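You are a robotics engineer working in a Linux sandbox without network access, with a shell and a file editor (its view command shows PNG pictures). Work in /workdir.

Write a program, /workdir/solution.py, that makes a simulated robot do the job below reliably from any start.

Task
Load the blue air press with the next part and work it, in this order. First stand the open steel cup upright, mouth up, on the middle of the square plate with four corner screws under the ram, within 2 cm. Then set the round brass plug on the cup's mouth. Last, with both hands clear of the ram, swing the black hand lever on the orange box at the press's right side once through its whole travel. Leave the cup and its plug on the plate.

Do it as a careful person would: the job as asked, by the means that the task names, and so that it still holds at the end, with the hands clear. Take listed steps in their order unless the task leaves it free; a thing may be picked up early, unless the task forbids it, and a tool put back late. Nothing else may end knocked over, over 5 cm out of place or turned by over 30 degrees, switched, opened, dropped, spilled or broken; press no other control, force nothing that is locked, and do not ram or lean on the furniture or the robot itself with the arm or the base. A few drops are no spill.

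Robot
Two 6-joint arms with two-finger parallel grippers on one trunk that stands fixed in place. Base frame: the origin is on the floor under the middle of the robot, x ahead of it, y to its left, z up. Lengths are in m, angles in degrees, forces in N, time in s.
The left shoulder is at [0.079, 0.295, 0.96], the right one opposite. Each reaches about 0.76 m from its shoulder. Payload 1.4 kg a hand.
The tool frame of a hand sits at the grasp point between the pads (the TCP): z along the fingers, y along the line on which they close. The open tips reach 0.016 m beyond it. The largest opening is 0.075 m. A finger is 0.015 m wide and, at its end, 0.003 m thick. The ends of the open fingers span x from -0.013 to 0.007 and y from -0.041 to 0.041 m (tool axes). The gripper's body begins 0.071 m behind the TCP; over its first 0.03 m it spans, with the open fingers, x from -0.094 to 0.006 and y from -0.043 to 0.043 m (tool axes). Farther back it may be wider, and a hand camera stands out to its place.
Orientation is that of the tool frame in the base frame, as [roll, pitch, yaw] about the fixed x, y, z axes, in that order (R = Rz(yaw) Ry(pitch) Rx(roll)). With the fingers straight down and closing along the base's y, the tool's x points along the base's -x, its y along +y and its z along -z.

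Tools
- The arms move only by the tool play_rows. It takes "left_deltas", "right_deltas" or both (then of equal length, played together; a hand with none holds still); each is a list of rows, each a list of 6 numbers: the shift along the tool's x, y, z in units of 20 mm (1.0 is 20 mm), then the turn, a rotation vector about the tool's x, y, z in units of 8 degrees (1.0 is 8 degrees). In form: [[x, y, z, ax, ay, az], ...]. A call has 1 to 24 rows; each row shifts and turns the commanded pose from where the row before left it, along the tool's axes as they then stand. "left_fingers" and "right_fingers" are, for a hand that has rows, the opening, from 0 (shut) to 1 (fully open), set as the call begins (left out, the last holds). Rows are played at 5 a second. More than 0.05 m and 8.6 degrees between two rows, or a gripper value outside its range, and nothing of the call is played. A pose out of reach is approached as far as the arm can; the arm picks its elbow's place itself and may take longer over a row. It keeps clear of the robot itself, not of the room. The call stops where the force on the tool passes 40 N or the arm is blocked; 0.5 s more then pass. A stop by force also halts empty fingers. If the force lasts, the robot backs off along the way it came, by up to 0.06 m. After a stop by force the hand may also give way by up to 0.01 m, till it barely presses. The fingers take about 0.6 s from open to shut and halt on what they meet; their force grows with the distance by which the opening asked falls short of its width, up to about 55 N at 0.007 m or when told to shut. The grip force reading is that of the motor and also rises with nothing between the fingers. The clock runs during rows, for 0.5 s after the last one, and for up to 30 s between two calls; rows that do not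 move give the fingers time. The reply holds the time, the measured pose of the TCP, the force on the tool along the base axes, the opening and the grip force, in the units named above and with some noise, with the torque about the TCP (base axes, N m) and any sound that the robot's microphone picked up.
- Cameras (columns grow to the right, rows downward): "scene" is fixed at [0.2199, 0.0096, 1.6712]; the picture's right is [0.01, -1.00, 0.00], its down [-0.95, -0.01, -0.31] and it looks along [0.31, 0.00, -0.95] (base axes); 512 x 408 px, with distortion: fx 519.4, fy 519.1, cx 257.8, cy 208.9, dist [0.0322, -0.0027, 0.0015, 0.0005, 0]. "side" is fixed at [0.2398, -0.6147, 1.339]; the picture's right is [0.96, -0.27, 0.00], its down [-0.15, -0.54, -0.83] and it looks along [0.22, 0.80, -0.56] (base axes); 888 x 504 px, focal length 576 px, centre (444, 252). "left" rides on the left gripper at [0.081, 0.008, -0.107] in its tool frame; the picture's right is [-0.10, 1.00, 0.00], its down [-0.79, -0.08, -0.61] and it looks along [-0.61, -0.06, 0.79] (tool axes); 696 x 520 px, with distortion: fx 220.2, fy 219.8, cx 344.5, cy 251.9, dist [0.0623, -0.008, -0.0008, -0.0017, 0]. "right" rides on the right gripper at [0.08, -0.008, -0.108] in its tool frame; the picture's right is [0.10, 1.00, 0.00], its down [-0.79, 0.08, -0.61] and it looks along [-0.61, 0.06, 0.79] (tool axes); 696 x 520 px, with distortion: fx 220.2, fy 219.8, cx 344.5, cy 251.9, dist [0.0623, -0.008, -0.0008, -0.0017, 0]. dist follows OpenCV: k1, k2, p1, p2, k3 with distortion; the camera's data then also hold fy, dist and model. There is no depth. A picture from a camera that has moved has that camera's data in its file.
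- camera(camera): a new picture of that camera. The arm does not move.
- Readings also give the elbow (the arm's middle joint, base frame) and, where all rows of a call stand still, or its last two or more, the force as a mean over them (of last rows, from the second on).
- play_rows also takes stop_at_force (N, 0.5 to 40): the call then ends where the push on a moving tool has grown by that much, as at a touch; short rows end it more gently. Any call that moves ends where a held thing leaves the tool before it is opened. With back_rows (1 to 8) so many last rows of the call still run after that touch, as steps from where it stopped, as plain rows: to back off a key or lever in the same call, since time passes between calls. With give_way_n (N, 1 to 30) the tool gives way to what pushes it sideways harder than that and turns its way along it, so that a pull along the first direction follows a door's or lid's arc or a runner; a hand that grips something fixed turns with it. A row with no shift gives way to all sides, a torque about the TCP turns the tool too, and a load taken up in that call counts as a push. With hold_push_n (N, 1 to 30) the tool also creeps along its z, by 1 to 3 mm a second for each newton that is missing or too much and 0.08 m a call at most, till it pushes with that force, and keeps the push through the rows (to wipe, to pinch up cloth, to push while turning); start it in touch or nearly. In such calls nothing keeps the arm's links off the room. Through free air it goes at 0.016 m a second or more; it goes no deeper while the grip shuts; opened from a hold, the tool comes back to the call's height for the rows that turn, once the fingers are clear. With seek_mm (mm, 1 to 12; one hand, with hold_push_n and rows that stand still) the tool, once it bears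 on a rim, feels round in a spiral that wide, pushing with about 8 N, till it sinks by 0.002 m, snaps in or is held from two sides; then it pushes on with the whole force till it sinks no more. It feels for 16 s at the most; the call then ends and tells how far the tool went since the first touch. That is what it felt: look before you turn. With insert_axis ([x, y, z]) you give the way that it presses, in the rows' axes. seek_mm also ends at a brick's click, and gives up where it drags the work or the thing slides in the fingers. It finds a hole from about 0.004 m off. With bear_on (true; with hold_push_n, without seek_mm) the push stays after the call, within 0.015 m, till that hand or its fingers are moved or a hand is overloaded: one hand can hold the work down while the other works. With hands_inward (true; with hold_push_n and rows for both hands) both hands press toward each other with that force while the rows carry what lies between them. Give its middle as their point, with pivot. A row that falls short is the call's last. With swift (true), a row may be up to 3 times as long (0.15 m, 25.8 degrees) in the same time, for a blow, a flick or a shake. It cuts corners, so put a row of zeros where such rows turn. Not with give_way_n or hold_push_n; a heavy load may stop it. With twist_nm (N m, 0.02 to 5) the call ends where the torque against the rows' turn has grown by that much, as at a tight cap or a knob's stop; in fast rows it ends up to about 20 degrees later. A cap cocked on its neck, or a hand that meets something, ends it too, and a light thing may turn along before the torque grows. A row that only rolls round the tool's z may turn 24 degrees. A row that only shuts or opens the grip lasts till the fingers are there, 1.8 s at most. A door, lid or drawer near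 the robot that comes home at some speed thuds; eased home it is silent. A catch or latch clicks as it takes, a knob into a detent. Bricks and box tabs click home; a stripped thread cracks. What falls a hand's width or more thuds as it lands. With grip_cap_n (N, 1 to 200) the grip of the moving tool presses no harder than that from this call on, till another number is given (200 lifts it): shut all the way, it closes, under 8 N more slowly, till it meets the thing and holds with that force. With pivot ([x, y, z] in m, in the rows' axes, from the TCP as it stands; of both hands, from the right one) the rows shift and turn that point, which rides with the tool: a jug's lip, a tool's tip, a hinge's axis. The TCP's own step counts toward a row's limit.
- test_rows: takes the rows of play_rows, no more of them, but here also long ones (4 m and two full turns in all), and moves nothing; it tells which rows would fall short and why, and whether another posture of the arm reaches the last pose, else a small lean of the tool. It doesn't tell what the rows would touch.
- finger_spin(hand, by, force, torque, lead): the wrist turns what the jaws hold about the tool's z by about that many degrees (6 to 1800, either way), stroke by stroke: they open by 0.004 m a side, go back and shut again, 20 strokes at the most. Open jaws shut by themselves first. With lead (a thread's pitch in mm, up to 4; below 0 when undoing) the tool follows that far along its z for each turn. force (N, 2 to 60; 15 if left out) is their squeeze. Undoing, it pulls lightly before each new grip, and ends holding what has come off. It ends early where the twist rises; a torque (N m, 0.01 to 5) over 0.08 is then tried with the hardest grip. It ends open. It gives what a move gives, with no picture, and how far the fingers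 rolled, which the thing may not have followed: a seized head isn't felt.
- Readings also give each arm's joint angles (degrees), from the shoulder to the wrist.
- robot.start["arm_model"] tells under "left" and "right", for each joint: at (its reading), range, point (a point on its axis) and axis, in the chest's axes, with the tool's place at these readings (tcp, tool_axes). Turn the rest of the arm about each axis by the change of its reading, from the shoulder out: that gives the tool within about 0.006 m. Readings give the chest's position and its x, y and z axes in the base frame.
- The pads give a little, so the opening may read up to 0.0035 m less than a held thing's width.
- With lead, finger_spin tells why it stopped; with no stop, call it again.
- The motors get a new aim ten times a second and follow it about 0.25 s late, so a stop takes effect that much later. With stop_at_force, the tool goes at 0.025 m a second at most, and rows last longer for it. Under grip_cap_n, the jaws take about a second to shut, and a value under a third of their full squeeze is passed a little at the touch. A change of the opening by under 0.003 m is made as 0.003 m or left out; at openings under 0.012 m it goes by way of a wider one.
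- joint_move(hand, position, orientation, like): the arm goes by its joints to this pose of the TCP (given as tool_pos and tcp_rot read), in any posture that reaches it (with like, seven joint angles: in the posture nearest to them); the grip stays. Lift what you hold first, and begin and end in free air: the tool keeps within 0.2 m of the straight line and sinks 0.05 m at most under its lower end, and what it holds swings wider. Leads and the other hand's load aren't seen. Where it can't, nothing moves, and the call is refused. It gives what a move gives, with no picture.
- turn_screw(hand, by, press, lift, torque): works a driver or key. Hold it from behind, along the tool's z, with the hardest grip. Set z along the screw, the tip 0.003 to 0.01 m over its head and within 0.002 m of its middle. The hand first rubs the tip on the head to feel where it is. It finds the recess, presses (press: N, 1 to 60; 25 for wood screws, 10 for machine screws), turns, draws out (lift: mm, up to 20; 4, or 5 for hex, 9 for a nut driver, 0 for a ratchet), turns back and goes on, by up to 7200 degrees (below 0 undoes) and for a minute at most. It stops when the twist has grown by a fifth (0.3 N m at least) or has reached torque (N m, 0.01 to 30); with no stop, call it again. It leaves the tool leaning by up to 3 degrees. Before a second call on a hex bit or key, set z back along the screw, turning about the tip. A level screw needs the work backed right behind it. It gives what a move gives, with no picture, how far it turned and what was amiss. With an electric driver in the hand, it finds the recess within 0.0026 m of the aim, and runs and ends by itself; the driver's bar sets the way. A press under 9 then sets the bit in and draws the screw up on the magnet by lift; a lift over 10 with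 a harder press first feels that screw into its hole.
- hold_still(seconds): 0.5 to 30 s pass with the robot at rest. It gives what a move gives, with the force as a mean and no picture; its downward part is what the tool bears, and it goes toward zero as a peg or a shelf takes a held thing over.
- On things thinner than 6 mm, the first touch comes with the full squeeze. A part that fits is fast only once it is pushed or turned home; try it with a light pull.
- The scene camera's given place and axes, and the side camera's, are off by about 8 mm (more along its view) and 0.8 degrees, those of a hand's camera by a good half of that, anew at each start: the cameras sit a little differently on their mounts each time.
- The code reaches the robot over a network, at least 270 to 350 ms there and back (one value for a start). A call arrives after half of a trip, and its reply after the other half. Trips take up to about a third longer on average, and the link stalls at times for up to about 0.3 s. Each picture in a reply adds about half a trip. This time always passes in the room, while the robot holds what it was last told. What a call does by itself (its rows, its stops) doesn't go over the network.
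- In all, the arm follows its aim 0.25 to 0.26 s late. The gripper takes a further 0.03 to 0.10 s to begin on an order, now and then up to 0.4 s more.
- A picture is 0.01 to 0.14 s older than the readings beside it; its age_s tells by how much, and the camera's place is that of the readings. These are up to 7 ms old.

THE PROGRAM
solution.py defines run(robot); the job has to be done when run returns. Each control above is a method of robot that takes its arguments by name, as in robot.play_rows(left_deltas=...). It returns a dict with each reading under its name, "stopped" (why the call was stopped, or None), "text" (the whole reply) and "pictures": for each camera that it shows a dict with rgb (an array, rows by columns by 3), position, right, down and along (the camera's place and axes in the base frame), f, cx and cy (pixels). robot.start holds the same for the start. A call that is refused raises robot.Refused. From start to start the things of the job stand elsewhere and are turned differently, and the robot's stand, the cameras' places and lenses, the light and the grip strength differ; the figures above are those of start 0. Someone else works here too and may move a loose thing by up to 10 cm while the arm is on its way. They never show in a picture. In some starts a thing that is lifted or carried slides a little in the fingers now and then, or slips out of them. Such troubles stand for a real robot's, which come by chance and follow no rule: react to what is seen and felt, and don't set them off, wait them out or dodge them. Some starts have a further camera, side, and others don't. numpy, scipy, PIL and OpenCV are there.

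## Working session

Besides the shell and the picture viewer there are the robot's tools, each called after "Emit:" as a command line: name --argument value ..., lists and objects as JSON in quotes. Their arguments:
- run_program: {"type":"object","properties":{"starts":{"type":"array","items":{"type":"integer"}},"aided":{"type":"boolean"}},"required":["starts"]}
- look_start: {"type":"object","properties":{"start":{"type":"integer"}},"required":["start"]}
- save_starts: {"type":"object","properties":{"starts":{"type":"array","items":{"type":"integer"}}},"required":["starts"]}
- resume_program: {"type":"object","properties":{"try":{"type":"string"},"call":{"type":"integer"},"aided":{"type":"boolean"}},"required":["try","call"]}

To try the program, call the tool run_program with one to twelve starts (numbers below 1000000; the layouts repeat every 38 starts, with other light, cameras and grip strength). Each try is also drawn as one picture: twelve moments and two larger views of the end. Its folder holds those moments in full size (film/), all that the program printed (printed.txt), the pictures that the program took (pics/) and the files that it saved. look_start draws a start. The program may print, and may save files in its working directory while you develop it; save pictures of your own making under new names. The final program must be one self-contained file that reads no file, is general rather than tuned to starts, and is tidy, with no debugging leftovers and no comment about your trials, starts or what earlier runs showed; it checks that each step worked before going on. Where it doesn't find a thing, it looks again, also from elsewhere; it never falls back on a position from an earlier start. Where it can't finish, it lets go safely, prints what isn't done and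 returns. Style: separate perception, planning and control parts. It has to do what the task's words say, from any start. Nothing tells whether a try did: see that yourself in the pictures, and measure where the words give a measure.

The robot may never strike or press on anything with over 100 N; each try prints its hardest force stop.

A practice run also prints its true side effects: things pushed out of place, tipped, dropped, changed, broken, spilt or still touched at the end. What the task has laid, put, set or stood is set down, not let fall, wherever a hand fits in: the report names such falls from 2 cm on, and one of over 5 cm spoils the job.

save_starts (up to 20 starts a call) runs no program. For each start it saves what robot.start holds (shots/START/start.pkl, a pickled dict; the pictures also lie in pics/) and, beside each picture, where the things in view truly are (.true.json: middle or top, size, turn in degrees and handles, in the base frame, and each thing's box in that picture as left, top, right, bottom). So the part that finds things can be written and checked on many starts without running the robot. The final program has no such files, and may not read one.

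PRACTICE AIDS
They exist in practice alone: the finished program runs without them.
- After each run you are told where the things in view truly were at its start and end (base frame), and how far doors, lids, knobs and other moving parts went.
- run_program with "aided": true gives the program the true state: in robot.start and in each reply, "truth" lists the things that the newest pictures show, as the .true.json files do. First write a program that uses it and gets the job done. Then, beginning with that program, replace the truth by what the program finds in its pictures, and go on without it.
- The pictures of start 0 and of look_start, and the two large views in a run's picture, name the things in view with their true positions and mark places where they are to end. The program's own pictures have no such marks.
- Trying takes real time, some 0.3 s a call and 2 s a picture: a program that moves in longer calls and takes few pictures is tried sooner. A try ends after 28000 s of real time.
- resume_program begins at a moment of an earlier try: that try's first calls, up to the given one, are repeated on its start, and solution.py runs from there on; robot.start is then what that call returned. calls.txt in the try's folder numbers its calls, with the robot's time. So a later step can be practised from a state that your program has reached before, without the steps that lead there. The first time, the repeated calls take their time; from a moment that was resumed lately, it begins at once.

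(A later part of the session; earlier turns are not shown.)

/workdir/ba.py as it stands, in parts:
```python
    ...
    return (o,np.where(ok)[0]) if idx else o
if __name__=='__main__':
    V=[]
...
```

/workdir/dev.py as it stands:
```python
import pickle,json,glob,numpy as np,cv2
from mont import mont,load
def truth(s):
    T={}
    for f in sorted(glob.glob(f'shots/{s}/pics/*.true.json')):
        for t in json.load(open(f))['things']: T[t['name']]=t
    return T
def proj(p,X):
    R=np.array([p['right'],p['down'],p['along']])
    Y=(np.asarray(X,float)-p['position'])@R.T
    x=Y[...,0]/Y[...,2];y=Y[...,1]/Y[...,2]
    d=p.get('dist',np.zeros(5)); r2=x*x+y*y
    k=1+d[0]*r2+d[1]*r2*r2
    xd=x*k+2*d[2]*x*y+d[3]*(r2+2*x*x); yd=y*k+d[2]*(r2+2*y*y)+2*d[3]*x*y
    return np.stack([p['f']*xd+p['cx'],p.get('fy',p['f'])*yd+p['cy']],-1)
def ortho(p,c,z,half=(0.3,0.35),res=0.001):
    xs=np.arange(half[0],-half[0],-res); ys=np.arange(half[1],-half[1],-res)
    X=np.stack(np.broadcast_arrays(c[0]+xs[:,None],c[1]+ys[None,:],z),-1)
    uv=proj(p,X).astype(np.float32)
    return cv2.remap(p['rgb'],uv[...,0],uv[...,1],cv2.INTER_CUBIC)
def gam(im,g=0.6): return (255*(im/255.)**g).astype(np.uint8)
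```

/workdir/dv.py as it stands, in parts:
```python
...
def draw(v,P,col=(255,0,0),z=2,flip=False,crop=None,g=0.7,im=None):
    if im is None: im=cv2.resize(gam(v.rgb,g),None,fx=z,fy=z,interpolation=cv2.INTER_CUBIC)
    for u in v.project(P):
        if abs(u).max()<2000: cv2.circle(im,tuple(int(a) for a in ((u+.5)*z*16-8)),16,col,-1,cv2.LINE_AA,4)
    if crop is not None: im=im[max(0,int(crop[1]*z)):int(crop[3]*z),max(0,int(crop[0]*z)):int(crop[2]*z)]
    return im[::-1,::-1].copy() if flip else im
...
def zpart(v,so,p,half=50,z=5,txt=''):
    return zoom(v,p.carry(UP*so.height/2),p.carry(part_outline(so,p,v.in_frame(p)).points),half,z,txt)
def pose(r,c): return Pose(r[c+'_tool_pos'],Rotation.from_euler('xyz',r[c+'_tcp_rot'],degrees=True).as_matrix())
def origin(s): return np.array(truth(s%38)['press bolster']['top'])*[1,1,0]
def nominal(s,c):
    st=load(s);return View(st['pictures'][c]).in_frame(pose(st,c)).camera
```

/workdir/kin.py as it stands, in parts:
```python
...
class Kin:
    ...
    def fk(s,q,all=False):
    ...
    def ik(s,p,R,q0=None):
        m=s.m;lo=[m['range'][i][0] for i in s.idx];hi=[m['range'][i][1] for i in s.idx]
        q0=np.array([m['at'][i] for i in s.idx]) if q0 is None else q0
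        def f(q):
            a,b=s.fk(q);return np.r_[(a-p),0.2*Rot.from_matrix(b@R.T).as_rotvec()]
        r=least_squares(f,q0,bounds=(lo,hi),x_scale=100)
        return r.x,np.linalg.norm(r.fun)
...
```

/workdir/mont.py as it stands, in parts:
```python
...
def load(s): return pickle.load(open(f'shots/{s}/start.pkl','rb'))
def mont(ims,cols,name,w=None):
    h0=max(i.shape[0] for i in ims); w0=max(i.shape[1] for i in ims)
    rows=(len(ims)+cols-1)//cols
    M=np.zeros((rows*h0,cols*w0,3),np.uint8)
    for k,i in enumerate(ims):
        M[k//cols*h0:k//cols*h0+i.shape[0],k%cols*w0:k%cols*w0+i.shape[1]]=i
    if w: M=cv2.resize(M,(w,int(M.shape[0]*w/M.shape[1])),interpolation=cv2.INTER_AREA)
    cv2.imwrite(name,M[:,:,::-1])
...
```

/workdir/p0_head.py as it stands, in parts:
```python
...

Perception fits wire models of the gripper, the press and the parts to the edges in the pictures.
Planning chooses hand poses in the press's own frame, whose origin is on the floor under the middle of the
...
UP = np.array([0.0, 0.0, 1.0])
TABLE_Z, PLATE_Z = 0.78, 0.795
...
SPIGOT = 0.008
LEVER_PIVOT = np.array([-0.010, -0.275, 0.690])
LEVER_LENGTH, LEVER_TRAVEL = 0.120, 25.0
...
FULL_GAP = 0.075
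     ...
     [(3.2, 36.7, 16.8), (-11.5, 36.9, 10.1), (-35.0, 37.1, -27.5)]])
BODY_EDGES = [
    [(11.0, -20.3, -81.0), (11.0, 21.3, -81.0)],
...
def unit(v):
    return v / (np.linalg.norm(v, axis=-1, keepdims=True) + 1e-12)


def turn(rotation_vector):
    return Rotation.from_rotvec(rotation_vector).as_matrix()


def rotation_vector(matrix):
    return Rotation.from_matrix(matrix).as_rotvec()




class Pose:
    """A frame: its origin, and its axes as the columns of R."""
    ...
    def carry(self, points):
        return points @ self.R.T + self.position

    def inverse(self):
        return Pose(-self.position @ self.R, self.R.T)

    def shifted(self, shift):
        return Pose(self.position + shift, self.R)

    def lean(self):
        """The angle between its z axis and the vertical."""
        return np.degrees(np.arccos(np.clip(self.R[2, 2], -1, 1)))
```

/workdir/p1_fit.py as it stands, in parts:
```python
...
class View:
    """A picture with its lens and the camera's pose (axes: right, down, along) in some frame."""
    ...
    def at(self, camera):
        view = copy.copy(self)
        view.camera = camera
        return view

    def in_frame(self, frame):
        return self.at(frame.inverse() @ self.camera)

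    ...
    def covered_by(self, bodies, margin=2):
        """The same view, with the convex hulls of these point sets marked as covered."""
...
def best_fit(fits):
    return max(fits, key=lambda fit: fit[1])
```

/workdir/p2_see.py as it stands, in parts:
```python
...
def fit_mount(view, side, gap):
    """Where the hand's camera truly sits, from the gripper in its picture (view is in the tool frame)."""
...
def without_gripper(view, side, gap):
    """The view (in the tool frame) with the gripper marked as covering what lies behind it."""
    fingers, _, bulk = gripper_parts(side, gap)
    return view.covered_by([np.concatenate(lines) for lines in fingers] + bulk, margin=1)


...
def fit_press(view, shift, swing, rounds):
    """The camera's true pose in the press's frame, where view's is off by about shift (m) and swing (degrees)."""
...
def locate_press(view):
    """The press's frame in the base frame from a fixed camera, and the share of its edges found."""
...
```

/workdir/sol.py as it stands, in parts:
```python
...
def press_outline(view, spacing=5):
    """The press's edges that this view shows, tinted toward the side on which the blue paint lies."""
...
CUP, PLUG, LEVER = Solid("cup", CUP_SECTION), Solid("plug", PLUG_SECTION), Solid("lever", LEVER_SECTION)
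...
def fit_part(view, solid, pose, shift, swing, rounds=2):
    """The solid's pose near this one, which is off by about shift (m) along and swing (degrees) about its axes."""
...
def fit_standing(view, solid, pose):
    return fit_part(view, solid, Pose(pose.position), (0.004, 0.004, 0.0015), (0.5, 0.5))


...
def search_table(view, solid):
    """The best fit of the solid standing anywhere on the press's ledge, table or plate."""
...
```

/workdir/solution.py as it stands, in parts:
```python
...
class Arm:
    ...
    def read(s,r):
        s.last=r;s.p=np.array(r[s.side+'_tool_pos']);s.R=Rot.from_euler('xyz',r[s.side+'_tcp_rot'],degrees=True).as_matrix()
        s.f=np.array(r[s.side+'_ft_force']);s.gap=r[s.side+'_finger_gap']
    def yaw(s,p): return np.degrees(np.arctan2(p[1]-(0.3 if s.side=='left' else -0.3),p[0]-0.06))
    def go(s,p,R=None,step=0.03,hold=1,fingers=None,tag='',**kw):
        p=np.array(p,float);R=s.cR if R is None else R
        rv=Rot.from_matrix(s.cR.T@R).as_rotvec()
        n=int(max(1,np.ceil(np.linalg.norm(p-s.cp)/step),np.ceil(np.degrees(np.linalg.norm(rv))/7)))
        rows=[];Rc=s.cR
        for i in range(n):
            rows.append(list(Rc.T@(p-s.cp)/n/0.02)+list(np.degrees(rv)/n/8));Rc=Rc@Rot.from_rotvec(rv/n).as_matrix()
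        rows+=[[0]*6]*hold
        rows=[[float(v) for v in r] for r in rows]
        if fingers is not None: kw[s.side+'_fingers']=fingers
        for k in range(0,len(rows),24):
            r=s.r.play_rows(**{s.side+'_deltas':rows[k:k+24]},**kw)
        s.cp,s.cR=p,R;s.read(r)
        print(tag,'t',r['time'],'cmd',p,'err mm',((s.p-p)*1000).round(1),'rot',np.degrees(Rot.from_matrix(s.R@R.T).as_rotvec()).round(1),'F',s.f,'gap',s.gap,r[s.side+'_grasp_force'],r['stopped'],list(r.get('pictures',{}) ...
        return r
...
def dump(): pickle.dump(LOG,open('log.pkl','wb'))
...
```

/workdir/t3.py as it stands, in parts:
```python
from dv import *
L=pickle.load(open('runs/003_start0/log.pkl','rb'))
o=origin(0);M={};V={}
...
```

View /workdir/v/a.png

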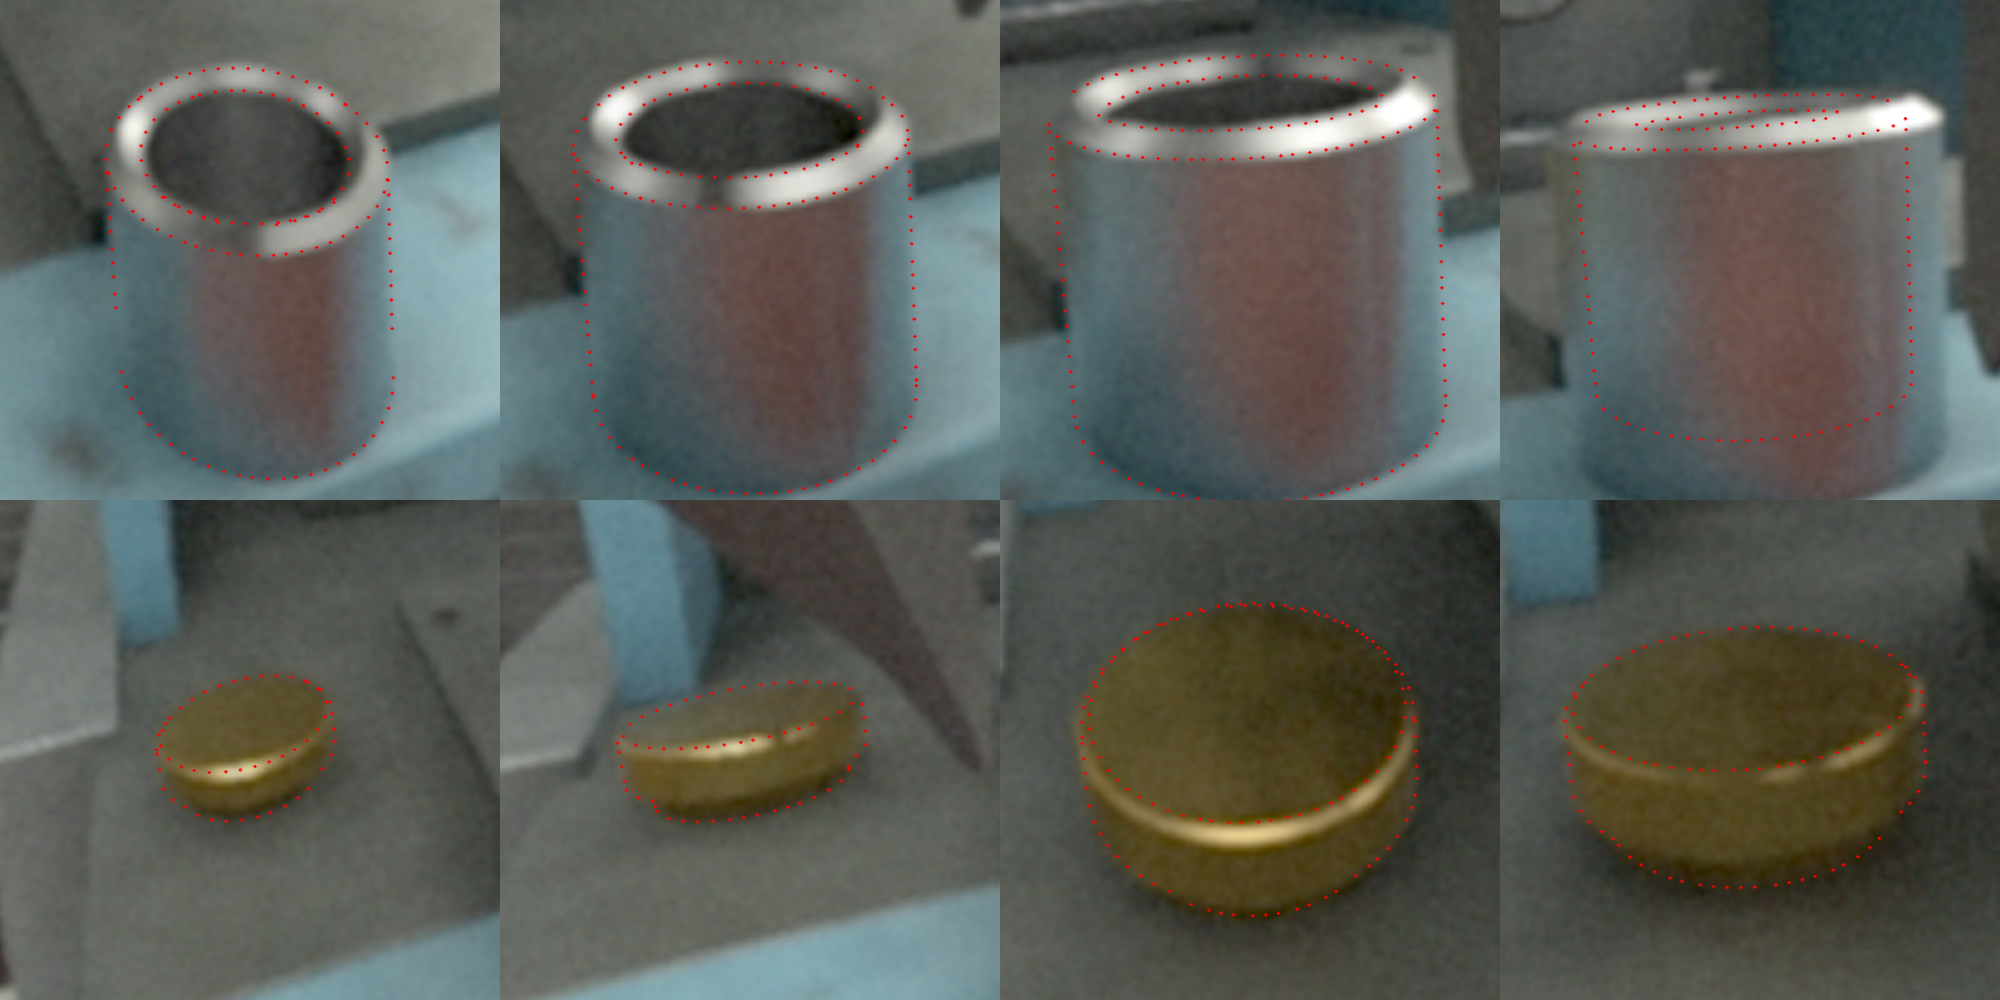

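```bash
cd /workdir && cat > p4_plan.py <<'E'


# ---------------------------------------------------------------------------------------------------------------
# Planning
# ---------------------------------------------------------------------------------------------------------------
GOAL = np.array([0.002, 0.0, PLATE_Z])
TILTS = np.arange(35.0, 61.0)
CUP_GRIP_HEIGHT = 0.040
PLUG_GRIP_TILT = 47.0
CARRY_HEIGHT = PLATE_Z + 0.022
FINGER_ROOM = 0.047


def pitched(degrees):
    return turn([0, np.radians(degrees), 0])


def pointing(tilt):
    """The tool's axes with the fingers leaning forward from straight down by tilt."""
    return pitched(180 - tilt)


def tip_depth(tilt):
    """How far the fingers reach below the TCP."""
    return float(np.max(-Pose(R=pointing(tilt)).carry(FINGER_TIP)[:, 2]))


class Reach:
    """What an arm can reach, from the robot's model of it (base frame)."""

    def __init__(self, start, side):
        model = start["arm_model"][side]
        chest = Pose(start["chest position"], np.array(start["chest axes"]).T)
        self.hub, shoulder, _, elbow, wrist = chest.carry(np.array(model["point"][:5]))
        self.hub[2] = shoulder[2]
        self.offset = np.linalg.norm(shoulder - self.hub)
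        self.length = np.linalg.norm(elbow - shoulder) + np.linalg.norm(wrist - elbow)
        self.wrist = (chest @ Pose(model["tcp"], np.array(model["tool_axes"]).T)).inverse().carry(wrist)

    def allows(self, tool):
        out = tool.carry(self.wrist) - self.hub
        return np.hypot(np.hypot(*out[:2]) - self.offset, out[2]) < 0.978 * self.length


def cup_grip(hand, cup):
    """The grip across the cup, tilted so that the arm can also stand it upright on the plate."""
    grips = [Pose(CUP_GRIP_HEIGHT * UP, pointing(tilt)) for tilt in TILTS]
    above = hand.facing(GOAL + 0.025 * UP)
    return hand.facing(cup.position) @ next((grip for grip in grips if hand.reaches(above @ grip)), grips[-1])


def plug_grip(hand, plug, tip_height):
    """The grip across the plug's head, with the finger tips this high above its foot."""
    grips = [Pose((-0.002, 0, tip_height + tip_depth(tilt)), pointing(tilt)) for tilt in TILTS if tilt <= PLUG_GRIP_TILT]
    above = hand.facing(GOAL + (CUP.height + 0.012) * UP)
    return hand.facing(plug.position) @ next((grip for grip in grips if hand.reaches(above @ grip)), grips[-1])


def carrying(hand, held, place):
    """The tool's pose that has the held thing's foot at place, as upright as the arm's reach allows."""
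    poses = [hand.facing(place) @ Pose(R=pitched(-lean)) @ held.inverse() for lean in range(16)]
    return next((pose for pose in poses if hand.reaches(pose)), poses[-1])


def backed_off(pose, back, up):
    """The tool's pose drawn back level from where the fingers point, and raised."""
    return pose.shifted(up * UP - back * unit(np.cross(pose.R[:, 1], UP)))


def lever_pose(angle):
    """The lever's frame; the angle is below level."""
    return Pose(LEVER_PIVOT, pitched(-90 - angle))


def lever_grip(angle):
    return Pose(lever_pose(angle).carry(LEVER_LENGTH * UP), pointing(30))
E
cat > p5_hand.py <<'E'


# ---------------------------------------------------------------------------------------------------------------
# Control: one hand
# ---------------------------------------------------------------------------------------------------------------
class Setback(Exception):
    """A step has not worked; the hand lets go and the job goes on from a fresh look."""


class Hand:
    """An arm with its gripper and camera. Its poses are true ones in the press's frame.

    The readings are off by a shift and a twist, which each picture of the press measures anew."""

    def __init__(self, robot, side):
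        self.robot, self.side = robot, side
        self.reach = Reach(robot.start, side)
        self.press, self.shift, self.twist, self.placed = Pose(), np.zeros(3), np.eye(3), False
        self.take(robot.start)
        self.aim = self.read.R
        view = View(robot.start["pictures"][side]).in_frame(self.read)
        self.nominal = view.camera
        self.mounted, self.mount_share = fit_mount(view, side, self.gap)

    def take(self, reply):
        angles = reply[self.side + "_tcp_rot"]
        self.read = Pose(reply[self.side + "_tool_pos"], Rotation.from_euler("xyz", angles, degrees=True).as_matrix())
        self.gap = reply[self.side + "_finger_gap"]
        self.force = np.array(reply.get(self.side + "_mean force", reply[self.side + "_ft_force"]))

    @property
    def pose(self):
        read = self.press.inverse() @ self.read
        return Pose(read.position + self.shift, self.twist @ read.R)

    def reading_at(self, pose):
        return self.press @ Pose(pose.position - self.shift, self.twist.T @ pose.R)

    def reaches(self, pose):
        return self.reach.allows(self.reading_at(pose))

    def facing(self, point):
        """The upright frame at this point whose x axis leads away from the arm's hub."""
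        out = point - self.press.inverse().carry(self.reach.hub)
        return Pose(point, turn(np.arctan2(out[1], out[0]) * UP))

    def look(self, bodies=()):
        """A picture of the hand's camera in the press's frame. bodies are point sets that may hide the press."""
        view = View(self.robot.camera(camera=self.side)["pictures"][self.side])
        self.read = view.camera @ self.nominal.inverse()
        if not self.placed and self.gap > FULL_GAP - 0.002:
            self.mounted, self.mount_share = best_fit([(self.mounted, self.mount_share),
                                                       fit_mount(view.at(self.nominal), self.side, self.gap)])
        mount = self.mounted.camera
        view = without_gripper(view.at(mount), self.side, self.gap).at(self.pose @ mount)
        searches = [(0.004, 1.0, 1), (0.010, 3.0, 5)] if self.placed else [(0.018, 4.0, 10), (0.025, 5.0, 20)]
        fit = (view, 0.0)
        for search in searches:
            fit = best_fit([fit, fit_press(view.covered_by(bodies), *search)])
            if fit[1] > 0.55:
                break
        self.press_share = fit[1]
        if fit[1] > 0.35:
            true, read = fit[0].camera @ mount.inverse(), self.press.inverse() @ self.read
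            self.shift, self.twist, self.placed = true.position - read.position, true.R @ read.R.T, True
        trace("look", self, view.at(self.pose @ mount))  # dev
        return view.at(self.pose @ mount)

    def play(self, rows, opening=None, **options):
        """Plays rows of shifts (m) and turns (rad) in the tool's axes. Tells why it was stopped, if it was."""
        units = np.repeat([0.02, np.radians(8)], 3)
        if opening is not None:
            options[self.side + "_fingers"] = float(opening / FULL_GAP)
        lag = self.read.R.T @ self.aim
        for first in range(0, len(rows), 24):
            batch = np.array(rows[first:first + 24])
            reply = self.robot.play_rows(**{self.side + "_deltas": (batch / units).tolist()}, **options)
            self.take(reply)
            trace("play", self, reply)  # dev
            if reply["stopped"]:
                self.aim = self.read.R @ lag
                return reply["stopped"]
            for row in batch:
                self.aim = self.aim @ turn(row[3:])
        return None

    def rows_through(self, poses, step):
        """The rows that lead from the present pose through these, and then rest."""
        rows, here, aim = [], self.read, self.aim
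        for there in map(self.reading_at, poses):
            shift, swing = there.position - here.position, rotation_vector(there.R @ here.R.T)
            count = int(max(1, np.ceil(np.linalg.norm(shift) / step), np.ceil(np.linalg.norm(swing) / np.radians(6))))
            for _ in range(count):
                rows.append(np.r_[shift @ aim, swing @ aim] / count)
                aim = turn(swing / count) @ aim
            here = there
        return rows + [np.zeros(6)] * 2

    def move(self, *poses, step=0.025, within=None, **options):
        """Moves through the poses. With within (m), it goes on correcting till it is that near the last one."""
        for _ in range(5):
            stopped = self.play(self.rows_through(poses, step), **options)
            if stopped:
                raise Setback(f"the {self.side} arm was stopped: {stopped}")
            poses = poses[-1:]
            miss = (poses[0].position - self.pose.position) @ self.facing(poses[0].position).R
            if within is None or (np.abs(miss) < within).all():
                break

    def set_fingers(self, opening):
        self.play([np.zeros(6)] * 5, opening)
E
cat > p6_job.py <<'E'


# ---------------------------------------------------------------------------------------------------------------
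# Control: the job
# ---------------------------------------------------------------------------------------------------------------
def find_press(robot, hands):
    frame, share = locate_press(View(robot.start["pictures"]["scene"]))
    trace("press", frame, share)  # dev
    for hand in hands:
        hand.press = frame


def survey(hand):
    hand.move(hand.facing(np.array([-0.205, 0.15, 1.0])) @ Pose(R=pointing(32)), opening=FULL_GAP)
    view = hand.look()
    cup, plug = search_table(view, CUP), search_table(view, PLUG)
    trace("part", "survey", view, CUP, *cup)  # dev
    trace("part", "survey", view, PLUG, *plug)  # dev
    return cup[0], plug[0]


def sight(hand, solid, part):
    view = hand.look([part.carry(solid.hull)])
    part, share = fit_standing(view, solid, part)
    trace("part", "sight", view, solid, part, share)  # dev
    return part


def sight_held(hand, solid, held, others=()):
    view = hand.look([(hand.pose @ held).carry(solid.hull)] + list(others))
    part, share = fit_part(view, solid, hand.pose @ held, (0.003, 0.0007, 0.003), (1.0, 4.0))
    trace("part", "held", view, solid, part, share)  # dev
    return hand.pose.inverse() @ part, view


def grasp(hand, part):
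    hand.set_fingers(0.0)
    held = hand.pose.inverse() @ Pose(part.position, hand.facing(part.position).R)
    return Pose(held.position * [1, 0, 1], held.R)


def move_cup(hand, cup):
    for back, up in ((0.07, 0.08), (0.045, 0.03), (0.022, 0.01), (0, 0)):
        hand.move(backed_off(cup_grip(hand, cup), back, up), within=(0.003, 0.001, 0.004))
        cup = sight(hand, CUP, cup)
    held = grasp(hand, cup)
    held, _ = sight_held(hand, CUP, held)
    hand.move(hand.pose.shifted((CARRY_HEIGHT - cup.position[2]) * UP), within=0.005, step=0.015)
    held, _ = sight_held(hand, CUP, held)
    hand.move(carrying(hand, held, GOAL + (CARRY_HEIGHT - PLATE_Z) * UP), step=0.015)
    held, _ = sight_held(hand, CUP, held)
    hand.move(carrying(hand, held, GOAL + 0.008 * UP), within=0.003)
    held, _ = sight_held(hand, CUP, held)
    for _ in range(8):
        hand.move(hand.pose.shifted(-0.004 * UP))
    held, _ = sight_held(hand, CUP, held)
    cup = hand.pose @ held
    hand.set_fingers(FULL_GAP)
    cup = sight(hand, CUP, cup)
    hand.move(backed_off(hand.pose, 0.03, 0.02), backed_off(hand.pose, 0.05, 0.08), step=0.015)
    return sight(hand, CUP, cup)


def move_plug(hand, plug, cup):
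    for back, up in ((0.03, 0.08), (0.008, 0.028), (0, 0)):
        hand.move(backed_off(plug_grip(hand, plug, SPIGOT + 0.003), back, up), within=(0.002, 0.0015, 0.002))
        plug = sight(hand, PLUG, plug)
    held = grasp(hand, plug)
    held, _ = sight_held(hand, PLUG, held)
    mouth = cup.position + CUP.height * UP
    hand.move(hand.pose.shifted((mouth[2] + 0.02 - plug.position[2]) * UP), within=0.005, step=0.015)
    held, _ = sight_held(hand, PLUG, held)
    for up in (0.02, 0.008, 0.003):
        hand.move(carrying(hand, held, mouth + up * UP), step=0.015, within=(0.0015, 0.001, 0.003))
        held, view = sight_held(hand, PLUG, held, [cup.carry(CUP.hull)])
        cup, share = fit_standing(view.covered_by([(hand.pose @ held).carry(PLUG.hull)], 1), CUP, cup)
        trace("part", "under", view, CUP, cup, share)  # dev
        mouth = cup.position + CUP.height * UP
    for _ in range(6):
        hand.move(hand.pose.shifted(-0.004 * UP))
    held, _ = sight_held(hand, PLUG, held)
    plug = hand.pose @ held
    hand.set_fingers(FULL_GAP)
    plug = sight(hand, PLUG, plug)
    hand.move(backed_off(hand.pose, 0.005, 0.03), backed_off(hand.pose, 0.05, 0.08), step=0.015)
    return sight(hand, PLUG, plug)


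def work_lever(hand):
    for back, up in ((0.06, 0.15), (0.02, 0.06), (0, 0)):
        hand.move(backed_off(lever_grip(-LEVER_TRAVEL), back, up), within=0.003, opening=0.055 if up < 0.1 else None)
        hand.look()
    hand.set_fingers(0.0)
    for angle in np.arange(-20, 36, 5):
        hand.move(lever_grip(angle))
        if angle in (0, 25, 35):
            hand.look()
    hand.set_fingers(0.055)
    hand.look()
    hand.move(backed_off(hand.pose, 0.06, 0.02), backed_off(hand.pose, 0.08, 0.15))
    hand.look()


def run(robot):
    left, right = Hand(robot, "left"), Hand(robot, "right")
    find_press(robot, (left, right))
    right.move(right.press.inverse() @ Pose((0.28, -0.33, 1.0), pointing(20)))
    cup, plug = survey(left)
    cup = move_cup(left, cup)
    plug = move_plug(left, plug, cup)
    survey(left)
    work_lever(right)
E
python - <<'E'
s=open('/workdir/p0_head.py').read()
s=s.replace("BODY_EDGES = [","FINGER_TIP = np.array([(6.5, 0, 14.5), (4.0, 0, 16.0)]) / 1000\nBODY_EDGES = [",1)
open('/workdir/p0_head.py','w').write(s)
E
cat > p9_dev.py <<'E'


import pickle as _pk, traceback as _tb
np.set_printoptions(precision=1, suppress=True, linewidth=200)
_LOG, _TR, _ST = [], [], {"truth": {}, "origin": None, "n": 0, "keep": False, "out": []}
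def _p(*a):
    _ST["out"].append(" ".join(str(x) for x in a))
def trace(kind, *a):
    n = _ST["n"]
    if _ST["keep"]: _TR.append((n, kind, [copy.copy(x) if isinstance(x, Hand) else x for x in a]))
    if kind == "play":
        h, r = a
        _p(n, f"t{r['time']}", h.side[0], "at", h.pose.position * 1000, "tilt %.1f" % (180 - h.pose.lean()), "F", h.force, "gap %.1f" % (h.gap * 1000), r[h.side + "_grasp_force"], r["stopped"] or "")
    elif kind == "look":
        h = a[0]
        _p(n, "   look", h.side[0], "at", h.pose.position * 1000, "shift", h.shift * 1000, "twist", np.degrees(rotation_vector(h.twist)), "sh %.2f" % h.press_share)
    elif kind == "part":
        tag, view, solid, pose, share = a
        t = _ST["truth"].get({"cup": "steel housing", "plug": "brass end plug"}.get(solid.name))
        e = ""
        if pose is None: return _p(n, "     ", tag, solid.name, "none")
        if t and _ST["origin"] is not None:
            e = f"err {(pose.carry(UP * solid.height / 2) + _ST['origin'] - t['centre']) * 1000} true tilt {t['tilt']}"
        _p(n, "     ", tag, solid.name, pose.position * 1000, "lean %.1f" % pose.lean(), "sh %.2f" % share, e)
    else:
        _p(n, kind, *[x.position * 1000 if isinstance(x, Pose) else x for x in a])
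class _Spy:
    def __init__(s, r):
        s.r, s.start, s.Refused = r, r.start, r.Refused
        s.note("start", {}, r.start)
    def note(s, name, kw, reply):
        _LOG.append((name, kw, reply))
        if name != "start": _ST["n"] += 1
        if "truth" in reply:
            _ST["truth"] = {t["name"]: t for t in reply["truth"]}
            if "press bolster" in _ST["truth"]: _ST["origin"] = np.array(_ST["truth"]["press bolster"]["top"]) * [1, 1, 0]
            if "press lever" in _ST["truth"] and _ST["truth"]["press lever"]["now"] != _ST.get("lever", -25.0):
                _ST["lever"] = _ST["truth"]["press lever"]["now"]; _p(_ST["n"], "TRUE LEVER", _ST["lever"])
        if "sound" in reply or "heard" in reply: _p(_ST["n"], "SOUND", reply.get("sound"), reply.get("heard"))
        return reply
    def __getattr__(s, name):
        return lambda **kw: s.note(name, kw, getattr(s.r, name)(**kw))
_run = run
def run(robot, save=True):
    try:
        _run(_Spy(robot))
    except Exception:
        _p(_tb.format_exc()); print(_tb.format_exc()[-600:])
    finally:
        if save:
            _pk.dump(_LOG, open("log.pkl", "wb")); open("trace.txt", "w").write("\n".join(_ST["out"]) + "\n")
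E
cat > mk.sh <<'E'
cat p0_head.py p1_fit.py p2_see.py p3_parts.py p4_plan.py p5_hand.py p6_job.py > body.py
cat body.py p9_dev.py > sol.py
grep -v '  # dev$' body.py > final.py
E
sh mk.sh && cp sol.py solution.py && python -c "
from dv import *
st=load(0);h=Hand(type('R',(),{'start':st}),'left');print(h.reach.__dict__)
for x,y in[(0.66,0.005),(0.66,0.055),(0.66,0.105),(0.61,0.005),(0.56,0.005)]:
    h.press=Pose((x,y,0));print(x,y,180-cup_grip(h,Pose((-0.1,0.1,0.78))).lean(),180-plug_grip(h,Pose((0,0.16,0.78)),0.011).lean())
"
```

```text
{'hub': array([0.0601, 0.3   , 0.9599]), 'offset': np.float64(0.020041207949272916), 'length': np.float64(0.5162713096908067), 'wrist': array([-0.044 ,  0.0001, -0.2403])}
0.66 0.005 50.0 47.0
0.66 0.055 45.0 46.0
0.66 0.105 40.0 42.0
0.61 0.005 39.00000000000003 40.0
0.56 0.005 35.0 35.0
```

Emit:
run_program --starts '[0]' --aided true

```text
start 0: the program ran to its end; ended at 41 s after 21 calls; force stops 0; side effects: housing is still touched; picture: runs/004_start0/film.png
truly, at the start (base frame, m): steel housing middle [0.476, 0.138, 0.81], turned 150.0 degrees; press bolster top [0.61, 0.055, 0.795], turned -90.0 degrees; brass end plug middle [0.63, 0.239, 0.791], turned -90.0 degrees; press lever middle [0.529, -0.22, 0.723], turned to -25.0 degrees (shut -25.0, open 25.0)
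truly, at the end (base frame, m): steel housing middle [0.612, 0.061, 0.825], turned 145.0 degrees; press bolster top [0.61, 0.055, 0.795], turned -90.0 degrees; brass end plug middle [0.63, 0.239, 0.791], turned -90.0 degrees; press lever middle [0.529, -0.22, 0.723], turned to -25.0 degrees (shut -25.0, open 25.0)
truly, parts that move: press lever turns from -25 (shut) to 25 (open) degrees: -25 at the start, -25 to -25 on the way, -25 at the end
on.py", line 859, in run
    _run(_Spy(robot))
    ~~~~^^^^^^^^^^^^^
  File "solution.py", line 810, in run
    cup = move_cup(left, cup)
  File "solution.py", line 751, in move_cup
    hand.move(carrying(hand, held, GOAL + (CARRY_HEIGHT - PLATE_Z) * UP), step=0.015)
    ~~~~~~~~~^^^^^^^^^^^^^^^^^^^^^^^^^^^^^^^^^^^^^^^^^^^^^^^^^^^^^^^^^^^^^^^^^^^^^^^^
  File "solution.py", line 694, in move
    raise Setback(f"the {self.side} arm was stopped: {stopped}")
<run_path>.Setback: the left arm was stopped: stopped in row 13 (left hand): the arm was blocked; the commanded pose is now the measured one
```

```bash
cd /workdir && cat runs/004_start0/trace.txt | cut -c1-200; cat > rp.py <<'E'
from dv import *
import sol
class Fake:
    class Refused(Exception): pass
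    def __init__(s,L): s.L=L;s.start=L[0][2];s.i=0
    def __getattr__(s,name):
        def f(**kw):
            s.i+=1
            if s.i>=len(s.L): raise SystemExit
            assert s.L[s.i][0]==name,(s.i,name,s.L[s.i][0])
            return s.L[s.i][2]
        return f
def replay(run):
    import glob
    d=glob.glob(f'runs/{run}*')[0]
    L=pickle.load(open(d+'/log.pkl','rb'));sol._ST.update(keep=True,n=0,out=[],truth={});sol._TR.clear()
    try: sol.run(Fake(L),save=False)
    except SystemExit: pass
    return L,list(sol._TR)
if __name__=='__main__':
    L,T=replay(sys.argv[1]);lo,hi=(int(a) for a in sys.argv[3:5]) if len(sys.argv)>3 else (0,999)
    T=[t for t in T if lo<=t[0]<=hi]
    if sys.argv[2]=='look':
        ims=[]
        for n,k,a in T:
            if k=='look': im=draw(a[1],press_outline(a[1]).points,z=1,flip=True);cv2.putText(im,str(n),(5,20),0,0.7,(255,255,0),2);ims.append(im)
        mont(ims,3,'v/a.png',1800)
    else:
        mont([zpart(a[1],a[2],a[3],80,3,f'{n} {a[0]} {a[4]:.2f}') for n,k,a in T if k=='part' and a[3] is not None],4,'v/a.png')
E
python rp.py 004 part >/dev/null
```

```text
0 press [623.6  52.2   0. ] 0.6909178308312851
1 t6.2 r at [-339.4 -387.5 1000.6] tilt 19.9 F [ 1.9 -0.1  2.3] gap 75.1 0.0 
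2 t8.6 l at [-205.   149.6  998.1] tilt 31.4 F [ 4.5 -2.2  2.2] gap 75.1 0.0 
3    look l at [-191.7  154.7  992.4] shift [13.2  4.8 -6.2] twist [1.4 4.2 0.9] sh 0.73
3       survey cup [-133.9   83.2  782.4] lean 0.3 sh 0.82 err [0.3 0.1 2.4] true tilt 0
3       survey plug [ 19.5 184.  780. ] lean 0.2 sh 0.49 err [-0.5  0.1 -0. ] true tilt 0
4 t14.4 l at [-199.2  108.2  909.4] tilt 36.1 F [-0.2  0.4  2.4] gap 75.1 0.1 
5 t15.9 l at [-201.4  107.1  898.5] tilt 34.5 F [-1.6  1.2  0.7] gap 75.1 0.1 
6    look l at [-198.8  112.1  896.8] shift [15.7  9.7 -8.1] twist [1.6 4.3 1. ] sh 0.77
6       sight cup [-135.7   84.8  784.3] lean 0.8 sh 0.77 err [-1.3  1.6  4.3] true tilt 0
7 t18.3 l at [-178.4  100.   853.8] tilt 35.0 F [-1.6  1.5  1.2] gap 75.1 0.0 
8    look l at [-178.   100.6  853.8] shift [16.   9.9 -8.8] twist [1.6 4.6 1. ] sh 0.78
8       sight cup [-136.5   85.5  784.5] lean 0.9 sh 0.67 err [-2.   2.4  4.5] true tilt 0
9 t20.9 l at [-156.8   92.5  833.1] tilt 34.9 F [-2.3  1.8  1.2] gap 75.1 0.0 
10    look l at [-157.4   91.9  833.2] shift [15.2  8.9 -9.2] twist [1.7 4.2 1. ] sh 0.76
10       sight cup [-136.5   85.2  784.3] lean 0.5 sh 0.58 err [-2.2  2.3  4.3] true tilt 0
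11 t23.2 l at [-136.    83.6  824.8] tilt 35.5 F [-5.1  1.8  0.5] gap 75.1 0.0 
12 t24.7 l at [-136.6   84.6  824.6] tilt 35.1 F [-4.1  0.6  0.2] gap 75.1 0.1 
13    look l at [-137.4   82.6  825. ] shift [14.3  6.7 -9.1] twist [1.8 4.3 0.8] sh 0.76
13       sight cup [-136.6   85.   784.5] lean 0.7 sh 0.62 err [-2.2  2.   4.5] true tilt 0
14 t27.7 l at [-136.8   83.2  824.5] tilt 34.7 F [-4.7  1.4  0.7] gap 68.4 55.1 
15    look l at [-136.8   84.   825.1] shift [14.4  7.1 -9.1] twist [1.8 4.3 0.9] sh 0.77
15       held cup [-137.    84.   784.4] lean 0.8 sh 0.63 err [-1.6  1.9  4.4] true tilt 0
16 t30.6 l at [-155.3   91.3  826.2] tilt 29.1 F [  3.3  -1.8 -10.7] gap 68.1 52.9 
17 t32.5 l at [-152.4   89.5  836.7] tilt 30.0 F [ -0.6   0.1 -12.7] gap 68.1 51.5 
18 t34.1 l at [-137.9   84.   850.8] tilt 33.4 F [  0.6  -0.6 -11.6] gap 68.1 52.3 
19 t35.5 l at [-135.8   83.8  856.9] tilt 34.4 F [  3.7  -1.7 -11.4] gap 68.1 52.5 
20    look l at [-137.6   83.9  853.5] shift [ 12.1   7.1 -12.7] twist [1.8 4.5 0.9] sh 0.83
20       held cup [-134.7   82.2  811.9] lean 4.5 sh 0.61 err [-1.9  1.1  3.8] true tilt 5
21 t40.4 l at [  3.    5.4 838.4] tilt 29.3 F [-14.6   7.  -10.4] gap 67.7 50.9 stopped in row 13 (left hand): the arm was blocked; the commanded pose is now the measured one
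Traceback (most recent call last):
  File "solution.py", line 859, in run
    _run(_Spy(robot))
    ~~~~^^^^^^^^^^^^^
  File "solution.py", line 810, in run
    cup = move_cup(left, cup)
  File "solution.py", line 751, in move_cup
    hand.move(carrying(hand, held, GOAL + (CARRY_HEIGHT - PLATE_Z) * UP), step=0.015)
    ~~~~~~~~~^^^^^^^^^^^^^^^^^^^^^^^^^^^^^^^^^^^^^^^^^^^^^^^^^^^^^^^^^^^^^^^^^^^^^^^^
  File "solution.py", line 694, in move
    raise Setback(f"the {self.side} arm was stopped: {stopped}")
<run_path>.Setback: the left arm was stopped: stopped in row 13 (left hand): the arm was blocked; the commanded pose is now the measured one
```

View /workdir/v/a.png

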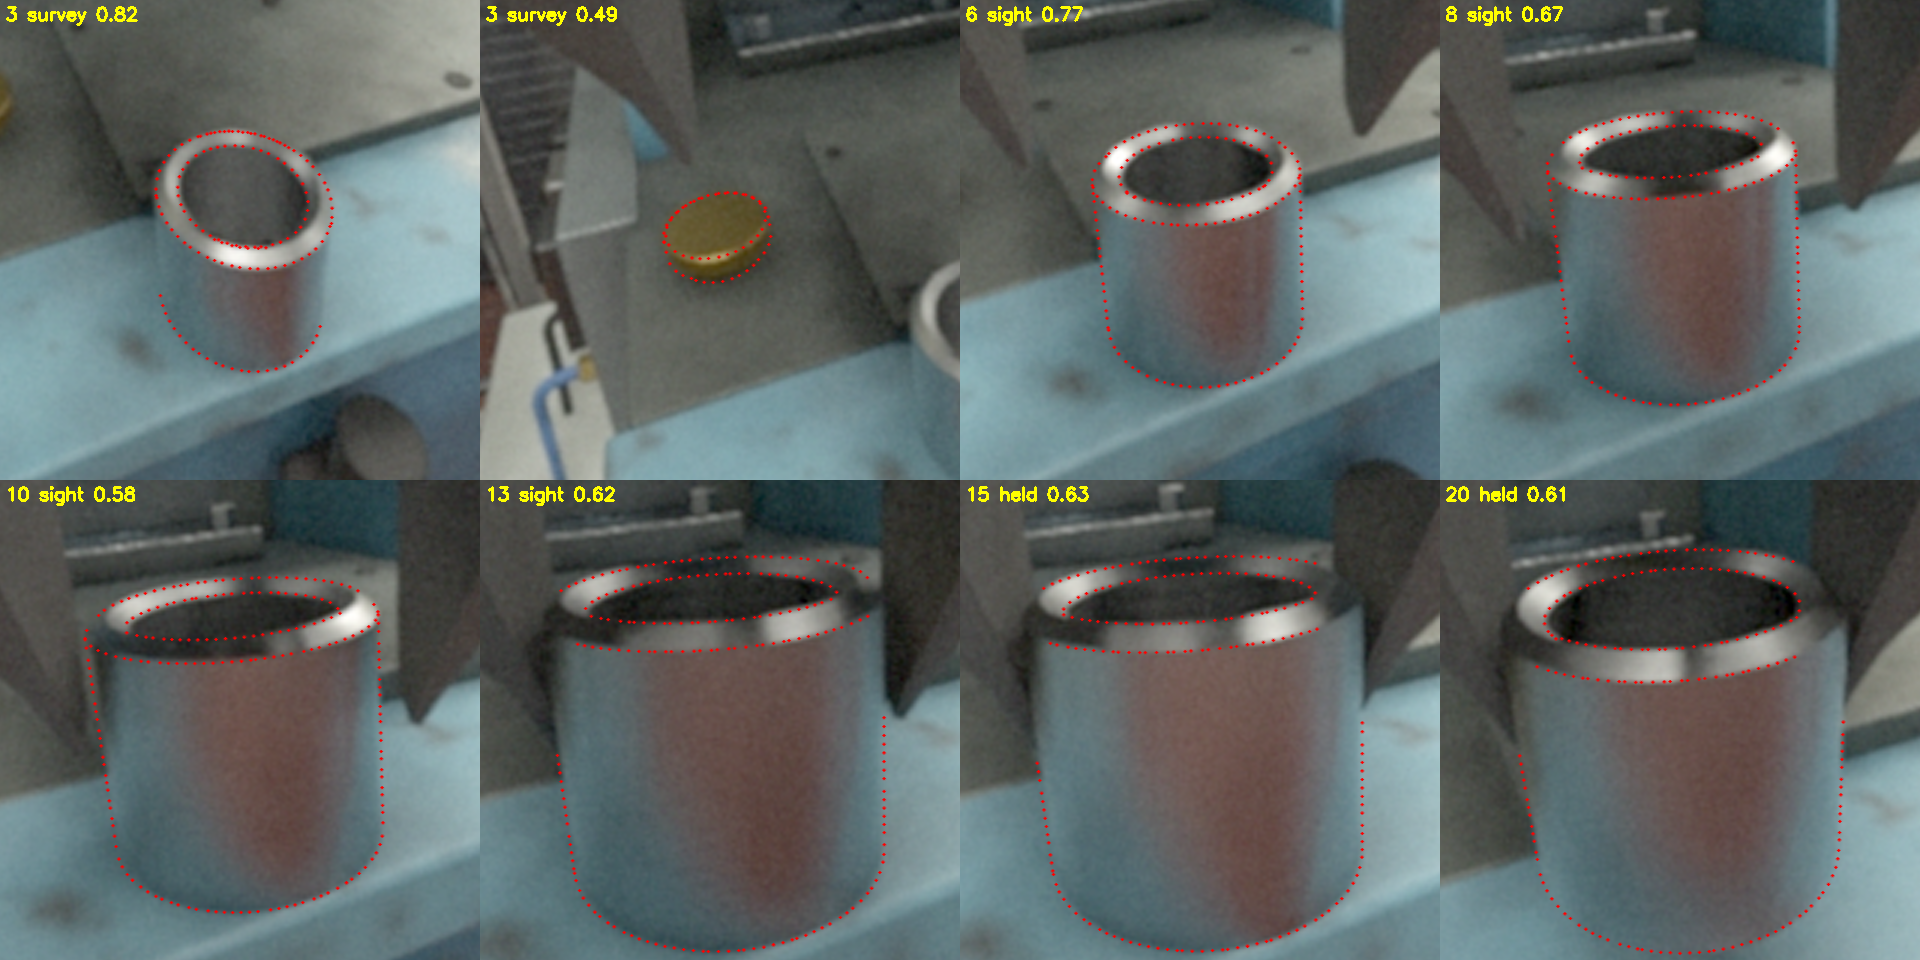

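```bash
cd /workdir && cat > st.py <<'E'
from dv import *
from kin import Kin
import glob
def table(run,side='left',show=True):
    L=pickle.load(open(glob.glob(f'runs/{run}*')[0]+'/log.pkl','rb'));st=L[0][2]
    K=Kin(st['arm_model'][side],st['chest position']);c=pose(st,side);out=[]
    for n,(name,kw,r) in enumerate(L):
        if name!='play_rows' or side+'_deltas' not in kw: continue
        for row in kw[side+'_deltas']: c=c@Pose(np.array(row[:3])*0.02,turn(np.radians(row[3:])*8))
        m=pose(r,side);q=np.array(r[side+'_joint angles'])[K.idx]
        qc,e=K.ik(c.position,c.R,q);qm,e2=K.ik(m.position,m.R,q)
        # gravity torque for 1 N
        J=np.array([(K.fk(qm+0.01*k)[0]-K.fk(qm)[0])/np.radians(0.01) for k in np.eye(6)])
        F=np.array(r.get(side+'_mean force',r[side+'_ft_force']))
        out.append((n,qm,qc,J,F))
        if show: print(n,'cmd-read mm',((c.position-m.position)*1000).round(0),'dq',(qc-qm).round(1),'lever',J[1:4,2].round(3),'q',qm.round(0),'F',F.round(1),'tq',r[side+'_wrist_torque'],round(e,4),r['stopped'] or '')
        if r['stopped']: c=m
    return out
if __name__=='__main__': table(*sys.argv[1:])
E
python st.py 004; python -c "
import pickle
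L=pickle.load(open('runs/004_start0/log.pkl','rb'));print(L[-1][2]['text'][:900]);print(len(L[-1][1]['left_deltas']))"
```

```text
2 cmd-read mm [-0.  0.  2.] dq [-0.2 -0.5  0.3 -0.4 -0.3 -0.1] lever [-0.353 -0.34  -0.088] q [ 15.   3. 100.  45.  90.   0.] F [ 4.5 -2.2  2.2] tq [-0.02, 0.06, 0.04] 0.0 
4 cmd-read mm [-1. -1. -6.] dq [ 0.2  0.8  0.3 -0.5  0.  -0.2] lever [-0.36  -0.355 -0.123] q [ 22.   1. 125.  13.  90.   0.] F [-0.2  0.4  2.4] tq [0.0, 0.06, 0.01] 0.0 
5 cmd-read mm [ 1. -1. -2.] dq [ 0.1  0.5 -0.1 -0.3  0.2 -0.2] lever [-0.358 -0.346 -0.117] q [ 22.   3. 126.  13.  90.   0.] F [-1.6  1.2  0.7] tq [-0.01, 0.02, -0.01] 0.0 
7 cmd-read mm [ 2. -1. -1.] dq [ 0.1  0.5 -0.3 -0.2  0.3  0.1] lever [-0.382 -0.327 -0.119] q [ 23.  12. 126.   2.  91.   1.] F [-1.6  1.5  1.2] tq [-0.03, 0.03, -0.01] 0.0 
9 cmd-read mm [ 1. -0. -1.] dq [ 0.   0.3 -0.2 -0.   0.2  0.3] lever [-0.404 -0.319 -0.12 ] q [ 23.  19. 123.  -1.  91.   1.] F [-2.3  1.8  1.2] tq [0.03, 0.04, -0.07] 0.0 
11 cmd-read mm [ 0.  1. -2.] dq [-0.2  0.4 -0.4  0.5 -0.1  0. ] lever [-0.427 -0.32  -0.121] q [ 23.  24. 118.  -2.  91.   1.] F [-5.1  1.8  0.5] tq [0.05, -0.08, -0.04] 0.0 
12 cmd-read mm [ 1.  1. -2.] dq [-0.1  0.5 -0.4  0.5  0.2 -0.1] lever [-0.426 -0.319 -0.119] q [ 22.  24. 117.  -1.  90.   1.] F [-4.1  0.6  0.2] tq [0.0, -0.05, 0.01] 0.0 
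14 cmd-read mm [-0.  0. -2.] dq [-0.1  0.3 -0.  -0.1 -0.3 -0.1] lever [-0.427 -0.319 -0.118] q [ 22.  24. 117.  -0.  91.   1.] F [-4.7  1.4  0.7] tq [0.02, -0.19, 0.06] 0.0 
16 cmd-read mm [18. -7. 29.] dq [-0.1 -2.4 -1.6 -1.4 -0.2  0.1] lever [-0.407 -0.304 -0.097] q [ 22.  23. 116.   8.  90.   1.] F [  3.3  -1.8 -10.7] tq [-0.07, -0.28, -0.02] 0.0 
17 cmd-read mm [ 34. -13.  50.] dq [-0.1 -3.4 -2.8 -4.   0.1 -0. ] lever [-0.41  -0.312 -0.1  ] q [ 22.  22. 115.   9.  90.   1.] F [ -0.6   0.1 -12.7] tq [-0.05, -0.13, -0.01] 0.0 
18 cmd-read mm [ 35. -13.  57.] dq [-0.1 -3.7 -2.6 -5.2  0.2 -0.1] lever [-0.426 -0.33  -0.113] q [ 22.  21. 113.   7.  90.   1.] F [  0.6  -0.6 -11.6] tq [-0.06, -0.08, 0.02] 0.0 
19 cmd-read mm [ 34. -13.  58.] dq [-0.1 -3.9 -2.2 -5.7  0.2 -0. ] lever [-0.428 -0.335 -0.117] q [ 22.  21. 113.   7.  91.   1.] F [  3.7  -1.7 -11.4] tq [0.0, -0.03, -0.02] 0.0 
21 cmd-read mm [ 32. -18.  78.] dq [ 0.4 -4.5 -2.7 -5.9  0.5 -0.5] lever [-0.588 -0.351 -0.099] q [24. 64. 40. 42. 90.  0.] F [-14.6   7.  -10.4] tq [-0.15, 0.03, -0.1] 0.0 stopped in row 13 (left hand): the arm was blocked; the commanded pose is now the measured one
time: 40.4
left_tool_pos: [0.6145, 0.0505, 0.8511]
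left_tcp_rot: [180.0, 34.2, 155.9]
left_ft_force: [6.3, -2.4, 0.3]
left_mean force: [-14.6, 7.04, -10.42]
left_wrist_torque: [-0.15, 0.03, -0.1]
left_finger_gap: 0.0677
left_grasp_force: 50.9
left_joint angles: [24.2, 63.9, 0.0, 40.3, 41.6, 90.1, 0.1]
left_elbow: [0.2939, 0.194, 1.076]
right_tool_pos: [0.2792, -0.3315, 0.9997]
right_tcp_rot: [-179.4, 19.7, 179.7]
right_ft_force: [-0.6, -0.1, -0.8]
right_mean force: [0.83, 0.29, 0.87]
right_wrist_torque: [-0.03, 0.01, -0.02]
right_finger_gap: 0.0751
right_grasp_force: 0.1
right_joint angles: [-8.2, -19.5, 0.0, 116.0, 63.9, 87.9, -7.5]
right_elbow: [-0.0081, -0.29, 1.2092]
left joints allow a turn about the tool's z of: [120.0, -120.0]
chest position: [0.0, -0.0, 0.9599]
chest axes: [[1.0, 0.0, 0.0], [0.0, 1.0, 0.0], [0.0, 0.0, 1.0]]
stops so far: 1
stopped in row 13 (left hand): the arm w
13
```

```bash
cd /workdir && cat > x_base.py <<'E'
import numpy as np
from scipy.spatial.transform import Rotation as Rot
np.set_printoptions(precision=1,suppress=True,linewidth=200)
class X:
    def __init__(s,robot,lag,lagpitch,side='left'):
        s.r=robot;s.side=side;s.read(robot.start);s.c=s.p+np.array(lag)/1000
        s.cR=s.R@Rot.from_rotvec([0,-np.radians(lagpitch),0]).as_matrix()
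    def read(s,r):
        s.p=np.array(r[s.side+'_tool_pos']);s.R=Rot.from_euler('xyz',r[s.side+'_tcp_rot'],degrees=True).as_matrix()
    def go(s,d,n,rest=0,tag='',**kw):
        d=np.array(d)/1000
        rows=[[float(v) for v in s.cR.T@d/max(n,1)/0.02]+[0,0,0]]*n+[[0]*6]*rest
        r=s.r.play_rows(**{s.side+'_deltas':rows},**kw);s.c=s.c+d;s.read(r)
        print(tag,r['time'],'at',s.p*1000,'lag',(s.c-s.p)*1000,'%.0f'%(1000*np.linalg.norm(s.c-s.p)),'F',r[s.side+'_ft_force'],(r['stopped'] or '')[:70])
        if r['stopped']: s.c=s.p.copy();s.cR=s.R.copy()
        return r
E
cat x_base.py > solution.py; cat >> solution.py <<'E'
def run(robot):
    x=X(robot,(34,-13,58),10)
    x.go((0,0,0),0,12,'rest12')
    for k in range(4):
        if x.go((0,0,15),2,2,'up')['stopped']: return
    for k in range(6):
        if x.go((23,-13,0),2,2,'fw')['stopped']: return
    x.go((0,0,0),0,12,'rest12')
E
```

```text
(no output)
```

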